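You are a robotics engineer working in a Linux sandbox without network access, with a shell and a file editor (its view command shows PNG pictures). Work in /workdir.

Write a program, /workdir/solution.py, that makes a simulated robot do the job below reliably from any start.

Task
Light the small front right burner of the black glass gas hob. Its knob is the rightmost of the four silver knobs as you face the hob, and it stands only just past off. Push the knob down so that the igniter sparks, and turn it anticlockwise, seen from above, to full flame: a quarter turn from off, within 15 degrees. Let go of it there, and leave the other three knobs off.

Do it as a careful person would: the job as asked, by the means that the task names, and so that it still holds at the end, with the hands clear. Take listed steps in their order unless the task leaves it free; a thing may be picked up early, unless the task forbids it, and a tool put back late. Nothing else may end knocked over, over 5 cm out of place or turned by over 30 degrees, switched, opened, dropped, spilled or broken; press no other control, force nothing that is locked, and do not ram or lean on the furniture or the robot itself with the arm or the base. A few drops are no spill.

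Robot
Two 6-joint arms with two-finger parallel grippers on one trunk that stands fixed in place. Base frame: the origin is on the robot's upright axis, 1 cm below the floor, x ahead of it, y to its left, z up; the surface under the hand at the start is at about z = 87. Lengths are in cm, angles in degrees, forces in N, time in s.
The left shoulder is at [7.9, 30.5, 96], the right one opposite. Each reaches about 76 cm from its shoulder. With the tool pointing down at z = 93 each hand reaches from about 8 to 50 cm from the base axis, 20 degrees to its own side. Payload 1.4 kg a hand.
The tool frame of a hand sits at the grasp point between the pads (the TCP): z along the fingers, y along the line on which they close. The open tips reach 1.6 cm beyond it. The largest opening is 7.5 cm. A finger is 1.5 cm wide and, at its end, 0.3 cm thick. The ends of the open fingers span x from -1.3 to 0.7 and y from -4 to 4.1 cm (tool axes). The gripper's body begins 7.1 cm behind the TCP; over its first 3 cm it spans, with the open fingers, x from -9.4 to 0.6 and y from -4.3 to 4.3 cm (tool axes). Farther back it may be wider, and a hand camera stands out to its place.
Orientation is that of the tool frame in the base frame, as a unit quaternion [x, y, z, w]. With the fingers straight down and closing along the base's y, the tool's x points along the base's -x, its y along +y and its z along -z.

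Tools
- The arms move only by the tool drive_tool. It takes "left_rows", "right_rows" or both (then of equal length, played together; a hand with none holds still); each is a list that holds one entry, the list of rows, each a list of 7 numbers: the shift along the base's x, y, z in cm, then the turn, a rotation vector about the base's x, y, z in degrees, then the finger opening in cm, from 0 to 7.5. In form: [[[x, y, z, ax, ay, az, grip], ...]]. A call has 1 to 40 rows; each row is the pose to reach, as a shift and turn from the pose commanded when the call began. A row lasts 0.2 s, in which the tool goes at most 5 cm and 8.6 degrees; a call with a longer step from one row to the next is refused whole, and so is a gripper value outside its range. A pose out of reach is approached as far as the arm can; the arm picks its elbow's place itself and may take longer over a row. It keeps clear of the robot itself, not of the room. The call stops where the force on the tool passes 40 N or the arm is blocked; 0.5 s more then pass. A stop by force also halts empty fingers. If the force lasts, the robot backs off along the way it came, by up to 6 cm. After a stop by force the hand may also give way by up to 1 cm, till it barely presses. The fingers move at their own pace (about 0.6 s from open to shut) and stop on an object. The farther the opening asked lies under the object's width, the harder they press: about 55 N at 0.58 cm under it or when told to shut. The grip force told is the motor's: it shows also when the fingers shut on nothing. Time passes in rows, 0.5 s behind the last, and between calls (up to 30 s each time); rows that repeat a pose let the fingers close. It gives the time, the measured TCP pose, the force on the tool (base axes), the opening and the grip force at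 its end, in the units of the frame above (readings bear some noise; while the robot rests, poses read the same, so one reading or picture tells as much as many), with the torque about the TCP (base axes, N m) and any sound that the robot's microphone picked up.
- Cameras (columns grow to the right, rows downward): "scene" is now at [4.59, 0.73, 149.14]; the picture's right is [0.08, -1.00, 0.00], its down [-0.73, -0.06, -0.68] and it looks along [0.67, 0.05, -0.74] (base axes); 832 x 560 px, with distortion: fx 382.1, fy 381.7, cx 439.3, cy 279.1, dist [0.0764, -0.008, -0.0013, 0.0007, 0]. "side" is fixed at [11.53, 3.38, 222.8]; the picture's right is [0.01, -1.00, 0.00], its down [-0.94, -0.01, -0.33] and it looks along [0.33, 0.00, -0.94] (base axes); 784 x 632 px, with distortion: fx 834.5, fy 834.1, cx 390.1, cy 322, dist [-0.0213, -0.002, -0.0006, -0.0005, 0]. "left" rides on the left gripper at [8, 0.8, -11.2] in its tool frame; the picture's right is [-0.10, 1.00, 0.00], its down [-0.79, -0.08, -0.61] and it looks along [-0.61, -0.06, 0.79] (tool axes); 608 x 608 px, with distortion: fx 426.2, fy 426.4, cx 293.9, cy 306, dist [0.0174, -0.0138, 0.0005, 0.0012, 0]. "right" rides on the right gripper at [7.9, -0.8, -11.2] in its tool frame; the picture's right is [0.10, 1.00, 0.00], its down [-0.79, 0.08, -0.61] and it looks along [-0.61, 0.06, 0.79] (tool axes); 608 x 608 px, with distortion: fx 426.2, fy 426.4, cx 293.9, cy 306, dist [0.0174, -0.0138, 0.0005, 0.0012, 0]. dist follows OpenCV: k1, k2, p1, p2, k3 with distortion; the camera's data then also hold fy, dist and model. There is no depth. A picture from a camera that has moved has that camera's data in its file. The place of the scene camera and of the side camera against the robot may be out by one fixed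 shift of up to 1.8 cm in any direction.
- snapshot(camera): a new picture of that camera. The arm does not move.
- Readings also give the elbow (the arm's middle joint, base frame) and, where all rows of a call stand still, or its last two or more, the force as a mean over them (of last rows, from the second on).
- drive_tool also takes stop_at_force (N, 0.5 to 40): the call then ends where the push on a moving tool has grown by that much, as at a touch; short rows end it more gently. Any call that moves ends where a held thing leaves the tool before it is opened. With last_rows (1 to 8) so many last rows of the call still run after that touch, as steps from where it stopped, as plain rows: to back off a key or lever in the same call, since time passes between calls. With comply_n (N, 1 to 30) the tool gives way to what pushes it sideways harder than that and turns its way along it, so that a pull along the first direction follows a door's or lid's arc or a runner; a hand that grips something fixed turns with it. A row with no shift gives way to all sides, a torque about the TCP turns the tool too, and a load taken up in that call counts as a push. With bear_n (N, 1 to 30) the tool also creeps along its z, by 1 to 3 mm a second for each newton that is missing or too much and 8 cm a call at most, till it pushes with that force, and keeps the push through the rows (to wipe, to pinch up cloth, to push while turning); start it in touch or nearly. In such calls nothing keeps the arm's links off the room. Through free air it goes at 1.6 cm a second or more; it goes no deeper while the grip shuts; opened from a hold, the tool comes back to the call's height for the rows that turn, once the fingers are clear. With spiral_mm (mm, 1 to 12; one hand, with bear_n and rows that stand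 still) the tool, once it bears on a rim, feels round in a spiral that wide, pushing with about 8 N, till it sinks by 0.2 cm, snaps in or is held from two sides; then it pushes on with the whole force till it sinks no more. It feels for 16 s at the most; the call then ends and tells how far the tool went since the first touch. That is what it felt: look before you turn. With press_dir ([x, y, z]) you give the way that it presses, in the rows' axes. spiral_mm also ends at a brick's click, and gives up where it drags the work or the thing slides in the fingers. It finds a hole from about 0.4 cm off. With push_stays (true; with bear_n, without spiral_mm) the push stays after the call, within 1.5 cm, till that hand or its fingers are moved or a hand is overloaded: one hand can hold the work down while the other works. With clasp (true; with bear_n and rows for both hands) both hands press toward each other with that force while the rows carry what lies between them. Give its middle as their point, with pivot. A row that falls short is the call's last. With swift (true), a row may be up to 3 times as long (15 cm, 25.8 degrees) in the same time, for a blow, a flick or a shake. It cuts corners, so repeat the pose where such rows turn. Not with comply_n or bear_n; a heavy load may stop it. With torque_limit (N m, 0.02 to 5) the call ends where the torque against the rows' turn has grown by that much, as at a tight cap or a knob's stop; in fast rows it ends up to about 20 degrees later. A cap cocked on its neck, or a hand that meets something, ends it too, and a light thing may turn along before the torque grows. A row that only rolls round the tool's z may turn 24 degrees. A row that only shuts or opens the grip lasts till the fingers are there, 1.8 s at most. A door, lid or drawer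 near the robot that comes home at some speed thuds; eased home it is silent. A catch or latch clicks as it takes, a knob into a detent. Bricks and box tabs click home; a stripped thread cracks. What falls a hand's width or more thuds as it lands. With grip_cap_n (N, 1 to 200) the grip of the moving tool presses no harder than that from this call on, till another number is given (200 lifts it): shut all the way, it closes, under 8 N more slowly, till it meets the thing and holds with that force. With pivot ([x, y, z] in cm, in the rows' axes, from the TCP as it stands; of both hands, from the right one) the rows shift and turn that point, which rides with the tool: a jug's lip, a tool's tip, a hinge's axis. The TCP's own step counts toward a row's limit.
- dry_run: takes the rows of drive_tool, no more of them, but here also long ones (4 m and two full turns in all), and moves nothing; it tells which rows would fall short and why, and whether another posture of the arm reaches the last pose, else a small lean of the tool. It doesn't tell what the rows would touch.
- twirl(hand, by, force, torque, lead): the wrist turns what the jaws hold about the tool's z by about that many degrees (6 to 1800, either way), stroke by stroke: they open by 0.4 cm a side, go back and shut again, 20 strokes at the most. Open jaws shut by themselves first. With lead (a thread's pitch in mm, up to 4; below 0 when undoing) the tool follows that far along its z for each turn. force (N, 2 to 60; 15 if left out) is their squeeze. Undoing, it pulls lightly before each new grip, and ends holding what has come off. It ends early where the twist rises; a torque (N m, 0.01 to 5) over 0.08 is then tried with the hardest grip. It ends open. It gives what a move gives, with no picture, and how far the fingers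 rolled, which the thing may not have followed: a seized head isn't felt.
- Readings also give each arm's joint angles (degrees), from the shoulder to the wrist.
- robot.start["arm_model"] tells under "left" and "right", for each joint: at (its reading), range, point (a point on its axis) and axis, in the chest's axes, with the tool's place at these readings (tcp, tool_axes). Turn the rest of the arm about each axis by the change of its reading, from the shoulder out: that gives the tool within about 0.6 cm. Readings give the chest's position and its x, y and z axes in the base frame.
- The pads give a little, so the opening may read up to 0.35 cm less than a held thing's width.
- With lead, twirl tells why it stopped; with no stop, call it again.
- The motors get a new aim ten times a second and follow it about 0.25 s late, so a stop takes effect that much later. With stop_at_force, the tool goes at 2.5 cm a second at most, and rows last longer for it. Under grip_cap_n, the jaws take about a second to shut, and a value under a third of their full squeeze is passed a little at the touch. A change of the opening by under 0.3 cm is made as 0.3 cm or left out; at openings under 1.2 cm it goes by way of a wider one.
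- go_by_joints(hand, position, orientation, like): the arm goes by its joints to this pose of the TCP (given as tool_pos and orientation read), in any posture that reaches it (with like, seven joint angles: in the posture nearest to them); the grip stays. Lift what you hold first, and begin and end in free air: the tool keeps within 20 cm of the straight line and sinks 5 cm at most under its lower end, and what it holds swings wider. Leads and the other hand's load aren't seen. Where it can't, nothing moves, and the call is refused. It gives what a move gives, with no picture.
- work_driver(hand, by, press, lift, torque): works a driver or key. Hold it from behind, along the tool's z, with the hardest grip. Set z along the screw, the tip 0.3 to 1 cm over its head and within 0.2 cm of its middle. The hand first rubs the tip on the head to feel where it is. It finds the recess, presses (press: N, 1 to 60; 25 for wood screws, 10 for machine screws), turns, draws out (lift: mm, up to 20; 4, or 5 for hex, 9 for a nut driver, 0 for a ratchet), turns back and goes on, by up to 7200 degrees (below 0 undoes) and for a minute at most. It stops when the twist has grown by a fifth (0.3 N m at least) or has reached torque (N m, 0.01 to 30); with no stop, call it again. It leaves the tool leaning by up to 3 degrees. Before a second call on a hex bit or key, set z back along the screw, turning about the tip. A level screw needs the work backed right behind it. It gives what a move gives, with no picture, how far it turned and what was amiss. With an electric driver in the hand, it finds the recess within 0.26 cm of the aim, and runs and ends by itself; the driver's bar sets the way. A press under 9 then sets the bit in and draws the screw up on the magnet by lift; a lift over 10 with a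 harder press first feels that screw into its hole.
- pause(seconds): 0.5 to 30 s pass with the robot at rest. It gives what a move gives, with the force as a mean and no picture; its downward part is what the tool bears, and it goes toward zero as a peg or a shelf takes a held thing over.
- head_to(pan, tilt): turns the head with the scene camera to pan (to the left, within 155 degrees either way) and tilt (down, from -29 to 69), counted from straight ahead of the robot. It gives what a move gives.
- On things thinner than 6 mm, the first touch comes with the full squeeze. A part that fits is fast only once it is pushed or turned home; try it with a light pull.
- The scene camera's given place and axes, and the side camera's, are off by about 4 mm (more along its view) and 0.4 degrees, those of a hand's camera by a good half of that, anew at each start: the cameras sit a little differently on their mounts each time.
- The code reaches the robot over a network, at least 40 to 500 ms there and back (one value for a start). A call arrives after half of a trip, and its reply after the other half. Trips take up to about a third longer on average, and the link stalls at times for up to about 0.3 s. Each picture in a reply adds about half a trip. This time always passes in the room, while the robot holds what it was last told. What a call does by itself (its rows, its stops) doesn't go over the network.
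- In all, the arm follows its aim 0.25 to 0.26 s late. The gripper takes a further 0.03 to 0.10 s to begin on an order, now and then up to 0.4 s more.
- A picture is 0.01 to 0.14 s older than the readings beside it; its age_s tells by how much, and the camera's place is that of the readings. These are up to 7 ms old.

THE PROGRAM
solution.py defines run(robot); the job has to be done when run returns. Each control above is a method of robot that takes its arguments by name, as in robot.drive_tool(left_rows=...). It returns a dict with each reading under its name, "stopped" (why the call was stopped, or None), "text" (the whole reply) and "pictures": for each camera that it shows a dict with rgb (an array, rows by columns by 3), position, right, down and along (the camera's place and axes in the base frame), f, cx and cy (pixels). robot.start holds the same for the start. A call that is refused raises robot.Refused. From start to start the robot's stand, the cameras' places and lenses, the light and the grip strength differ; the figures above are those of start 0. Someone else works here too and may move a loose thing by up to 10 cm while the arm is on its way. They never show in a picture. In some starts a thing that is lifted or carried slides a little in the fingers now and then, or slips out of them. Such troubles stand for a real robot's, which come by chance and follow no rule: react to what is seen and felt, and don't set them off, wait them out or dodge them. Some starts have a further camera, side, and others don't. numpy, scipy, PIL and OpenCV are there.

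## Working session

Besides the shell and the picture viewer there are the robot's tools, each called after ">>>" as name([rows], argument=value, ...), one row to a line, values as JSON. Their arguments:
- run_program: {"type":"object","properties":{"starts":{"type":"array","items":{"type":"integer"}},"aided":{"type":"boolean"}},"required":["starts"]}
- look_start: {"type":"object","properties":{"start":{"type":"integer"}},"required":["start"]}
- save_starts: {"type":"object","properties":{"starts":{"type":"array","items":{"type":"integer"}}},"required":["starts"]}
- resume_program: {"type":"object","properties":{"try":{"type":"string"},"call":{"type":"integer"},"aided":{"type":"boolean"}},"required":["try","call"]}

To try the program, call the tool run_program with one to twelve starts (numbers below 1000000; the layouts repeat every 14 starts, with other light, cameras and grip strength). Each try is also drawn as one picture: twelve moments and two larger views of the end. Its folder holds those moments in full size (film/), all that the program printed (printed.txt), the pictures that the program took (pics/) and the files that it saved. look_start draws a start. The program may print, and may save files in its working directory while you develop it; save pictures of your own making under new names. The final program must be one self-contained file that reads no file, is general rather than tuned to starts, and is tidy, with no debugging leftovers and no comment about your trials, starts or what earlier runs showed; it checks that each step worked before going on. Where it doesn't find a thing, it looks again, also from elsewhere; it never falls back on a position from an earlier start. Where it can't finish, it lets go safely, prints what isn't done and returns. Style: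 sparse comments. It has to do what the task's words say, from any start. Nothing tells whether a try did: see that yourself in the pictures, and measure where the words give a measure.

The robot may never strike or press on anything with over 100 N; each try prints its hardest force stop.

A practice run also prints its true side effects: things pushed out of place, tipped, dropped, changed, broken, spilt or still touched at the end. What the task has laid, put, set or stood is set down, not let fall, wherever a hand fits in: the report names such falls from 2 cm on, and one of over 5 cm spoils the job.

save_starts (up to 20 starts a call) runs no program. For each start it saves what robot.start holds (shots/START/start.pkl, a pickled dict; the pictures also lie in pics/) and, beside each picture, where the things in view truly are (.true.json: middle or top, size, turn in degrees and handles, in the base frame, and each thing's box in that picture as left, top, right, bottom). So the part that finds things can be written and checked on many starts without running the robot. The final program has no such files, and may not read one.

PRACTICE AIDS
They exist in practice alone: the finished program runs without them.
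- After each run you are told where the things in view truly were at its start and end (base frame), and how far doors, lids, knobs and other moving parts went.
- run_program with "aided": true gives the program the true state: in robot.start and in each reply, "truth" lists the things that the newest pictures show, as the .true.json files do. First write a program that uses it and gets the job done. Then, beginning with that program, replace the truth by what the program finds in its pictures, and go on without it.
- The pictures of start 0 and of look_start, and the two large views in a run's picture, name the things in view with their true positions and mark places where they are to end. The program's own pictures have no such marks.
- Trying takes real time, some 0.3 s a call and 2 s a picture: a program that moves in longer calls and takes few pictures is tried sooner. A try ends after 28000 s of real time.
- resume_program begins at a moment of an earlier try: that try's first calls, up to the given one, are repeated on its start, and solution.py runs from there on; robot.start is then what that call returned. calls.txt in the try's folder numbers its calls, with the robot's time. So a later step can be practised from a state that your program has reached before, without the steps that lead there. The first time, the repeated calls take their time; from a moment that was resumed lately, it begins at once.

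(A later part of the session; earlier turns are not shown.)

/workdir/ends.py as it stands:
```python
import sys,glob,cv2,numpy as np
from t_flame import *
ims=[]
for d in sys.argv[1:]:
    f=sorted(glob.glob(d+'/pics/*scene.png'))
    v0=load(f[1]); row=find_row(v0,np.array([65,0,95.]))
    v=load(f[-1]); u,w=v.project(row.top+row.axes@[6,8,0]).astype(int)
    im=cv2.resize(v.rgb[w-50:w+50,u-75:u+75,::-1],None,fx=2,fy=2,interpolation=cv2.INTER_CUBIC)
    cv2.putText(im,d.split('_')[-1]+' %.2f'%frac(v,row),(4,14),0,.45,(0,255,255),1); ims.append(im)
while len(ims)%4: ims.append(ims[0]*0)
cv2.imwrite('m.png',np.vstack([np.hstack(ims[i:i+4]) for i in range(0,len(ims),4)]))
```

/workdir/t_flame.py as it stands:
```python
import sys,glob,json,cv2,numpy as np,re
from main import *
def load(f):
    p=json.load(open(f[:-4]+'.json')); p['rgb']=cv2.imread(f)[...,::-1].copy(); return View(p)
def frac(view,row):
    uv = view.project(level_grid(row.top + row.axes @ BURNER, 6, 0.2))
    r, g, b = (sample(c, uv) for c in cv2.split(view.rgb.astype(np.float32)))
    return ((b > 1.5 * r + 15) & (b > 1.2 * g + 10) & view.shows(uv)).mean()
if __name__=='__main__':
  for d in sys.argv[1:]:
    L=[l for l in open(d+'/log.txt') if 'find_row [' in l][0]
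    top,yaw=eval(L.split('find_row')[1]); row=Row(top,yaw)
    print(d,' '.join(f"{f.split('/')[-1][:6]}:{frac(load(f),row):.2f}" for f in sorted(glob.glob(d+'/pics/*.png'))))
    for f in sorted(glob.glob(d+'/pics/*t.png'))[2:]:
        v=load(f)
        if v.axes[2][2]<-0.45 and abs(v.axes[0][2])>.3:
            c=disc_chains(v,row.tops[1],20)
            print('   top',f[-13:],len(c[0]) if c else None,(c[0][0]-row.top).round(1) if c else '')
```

```bash
cd /workdir && python3 ends.py runs/019* && cmp main.py solution.py && echo same && grep -nE "open\(|imwrite|imread|truth|pickle|\.save|\.load" solution.py; grep -n "#" solution.py
```

```text
same
14:# The hob's shape, counted from the top of its rightmost knob (x to the back, y to the left).
19:# The hand's shape, in the tool frame.
29:STIFFNESS = np.radians([80, 80, 80, 10, 10, 10])  # N m per degree
32:LEAST_BEND = 22.0  # a straighter elbow may pass its dead centre and lock
135:# ---- The knobs seen from above
209:# ---- The knobs and fingers seen from the camera under the level hand
297:    one_along = best + np.r_[SPACING * row.axes[:, 1], 0, 0, 0]  # fits as well if a knob lies farther right
321:# ---- The arm
377:        slant = 0.5 * heading(azimuth_of(place - self.shoulder)) - UP  # spares the soft wrist
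424:    depth = np.interp(pitch, (12, 16), (0.55, 0.3))  # nearer the tips where the reach is scarce
445:# ---- The job
452:        self.error = np.zeros(6)  # the hand's true pose against its reading
```

View /workdir/m.png

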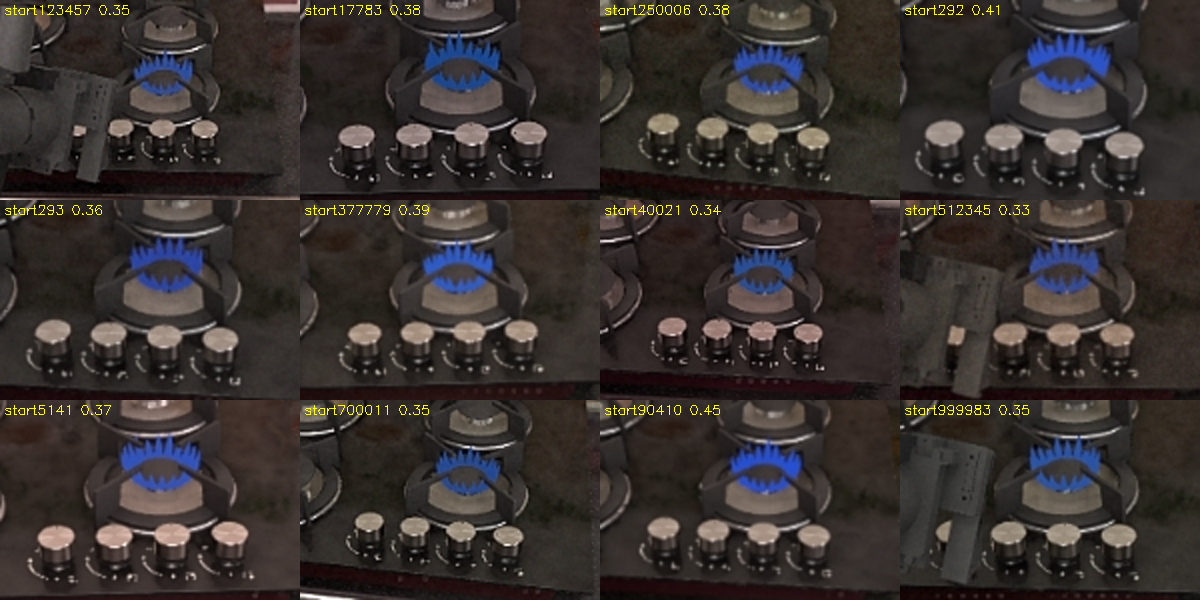

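View /workdir/runs/019_start377779/film.png

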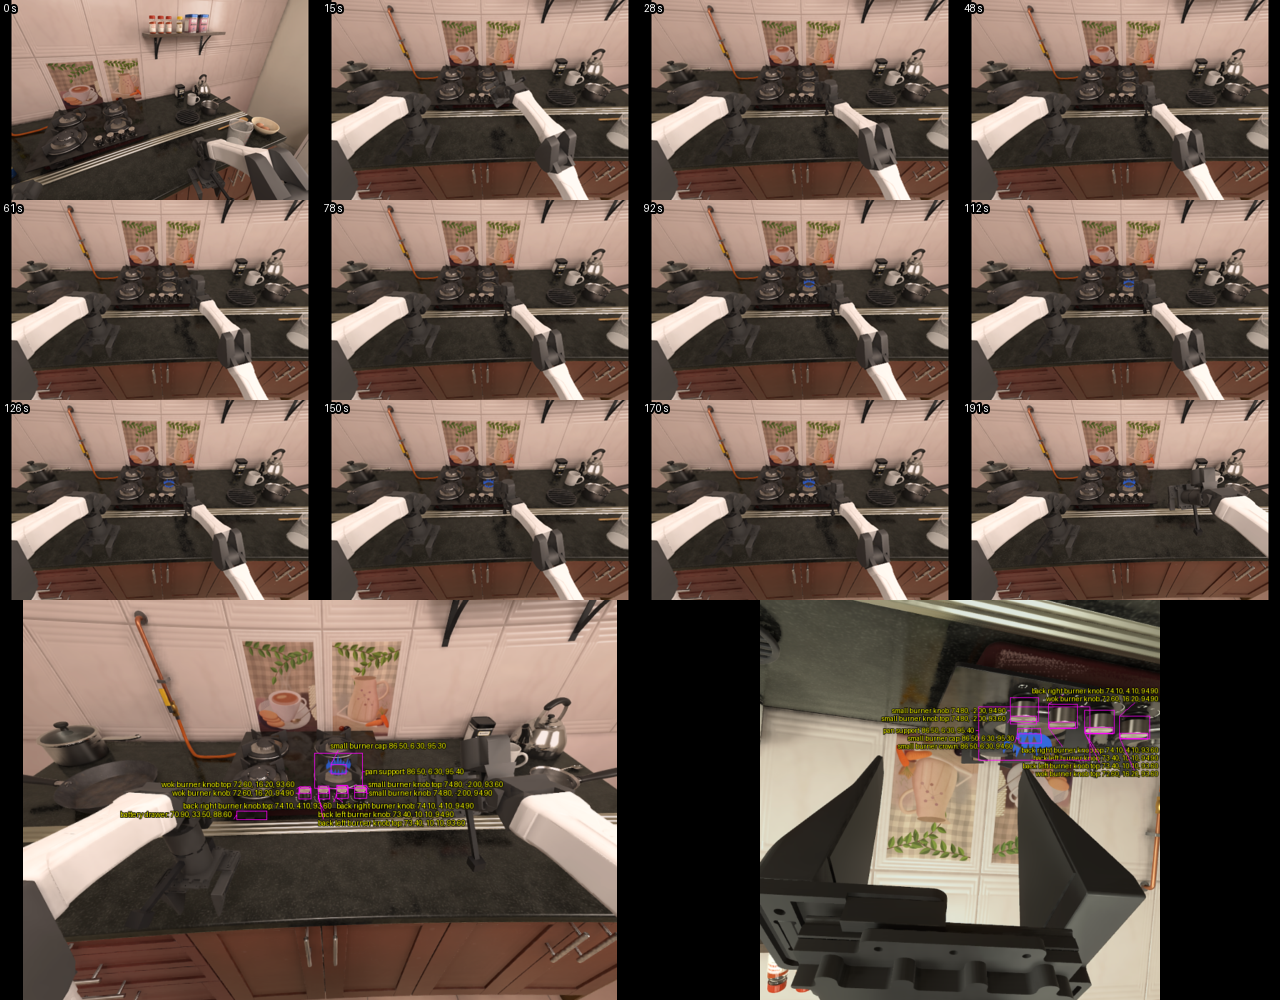

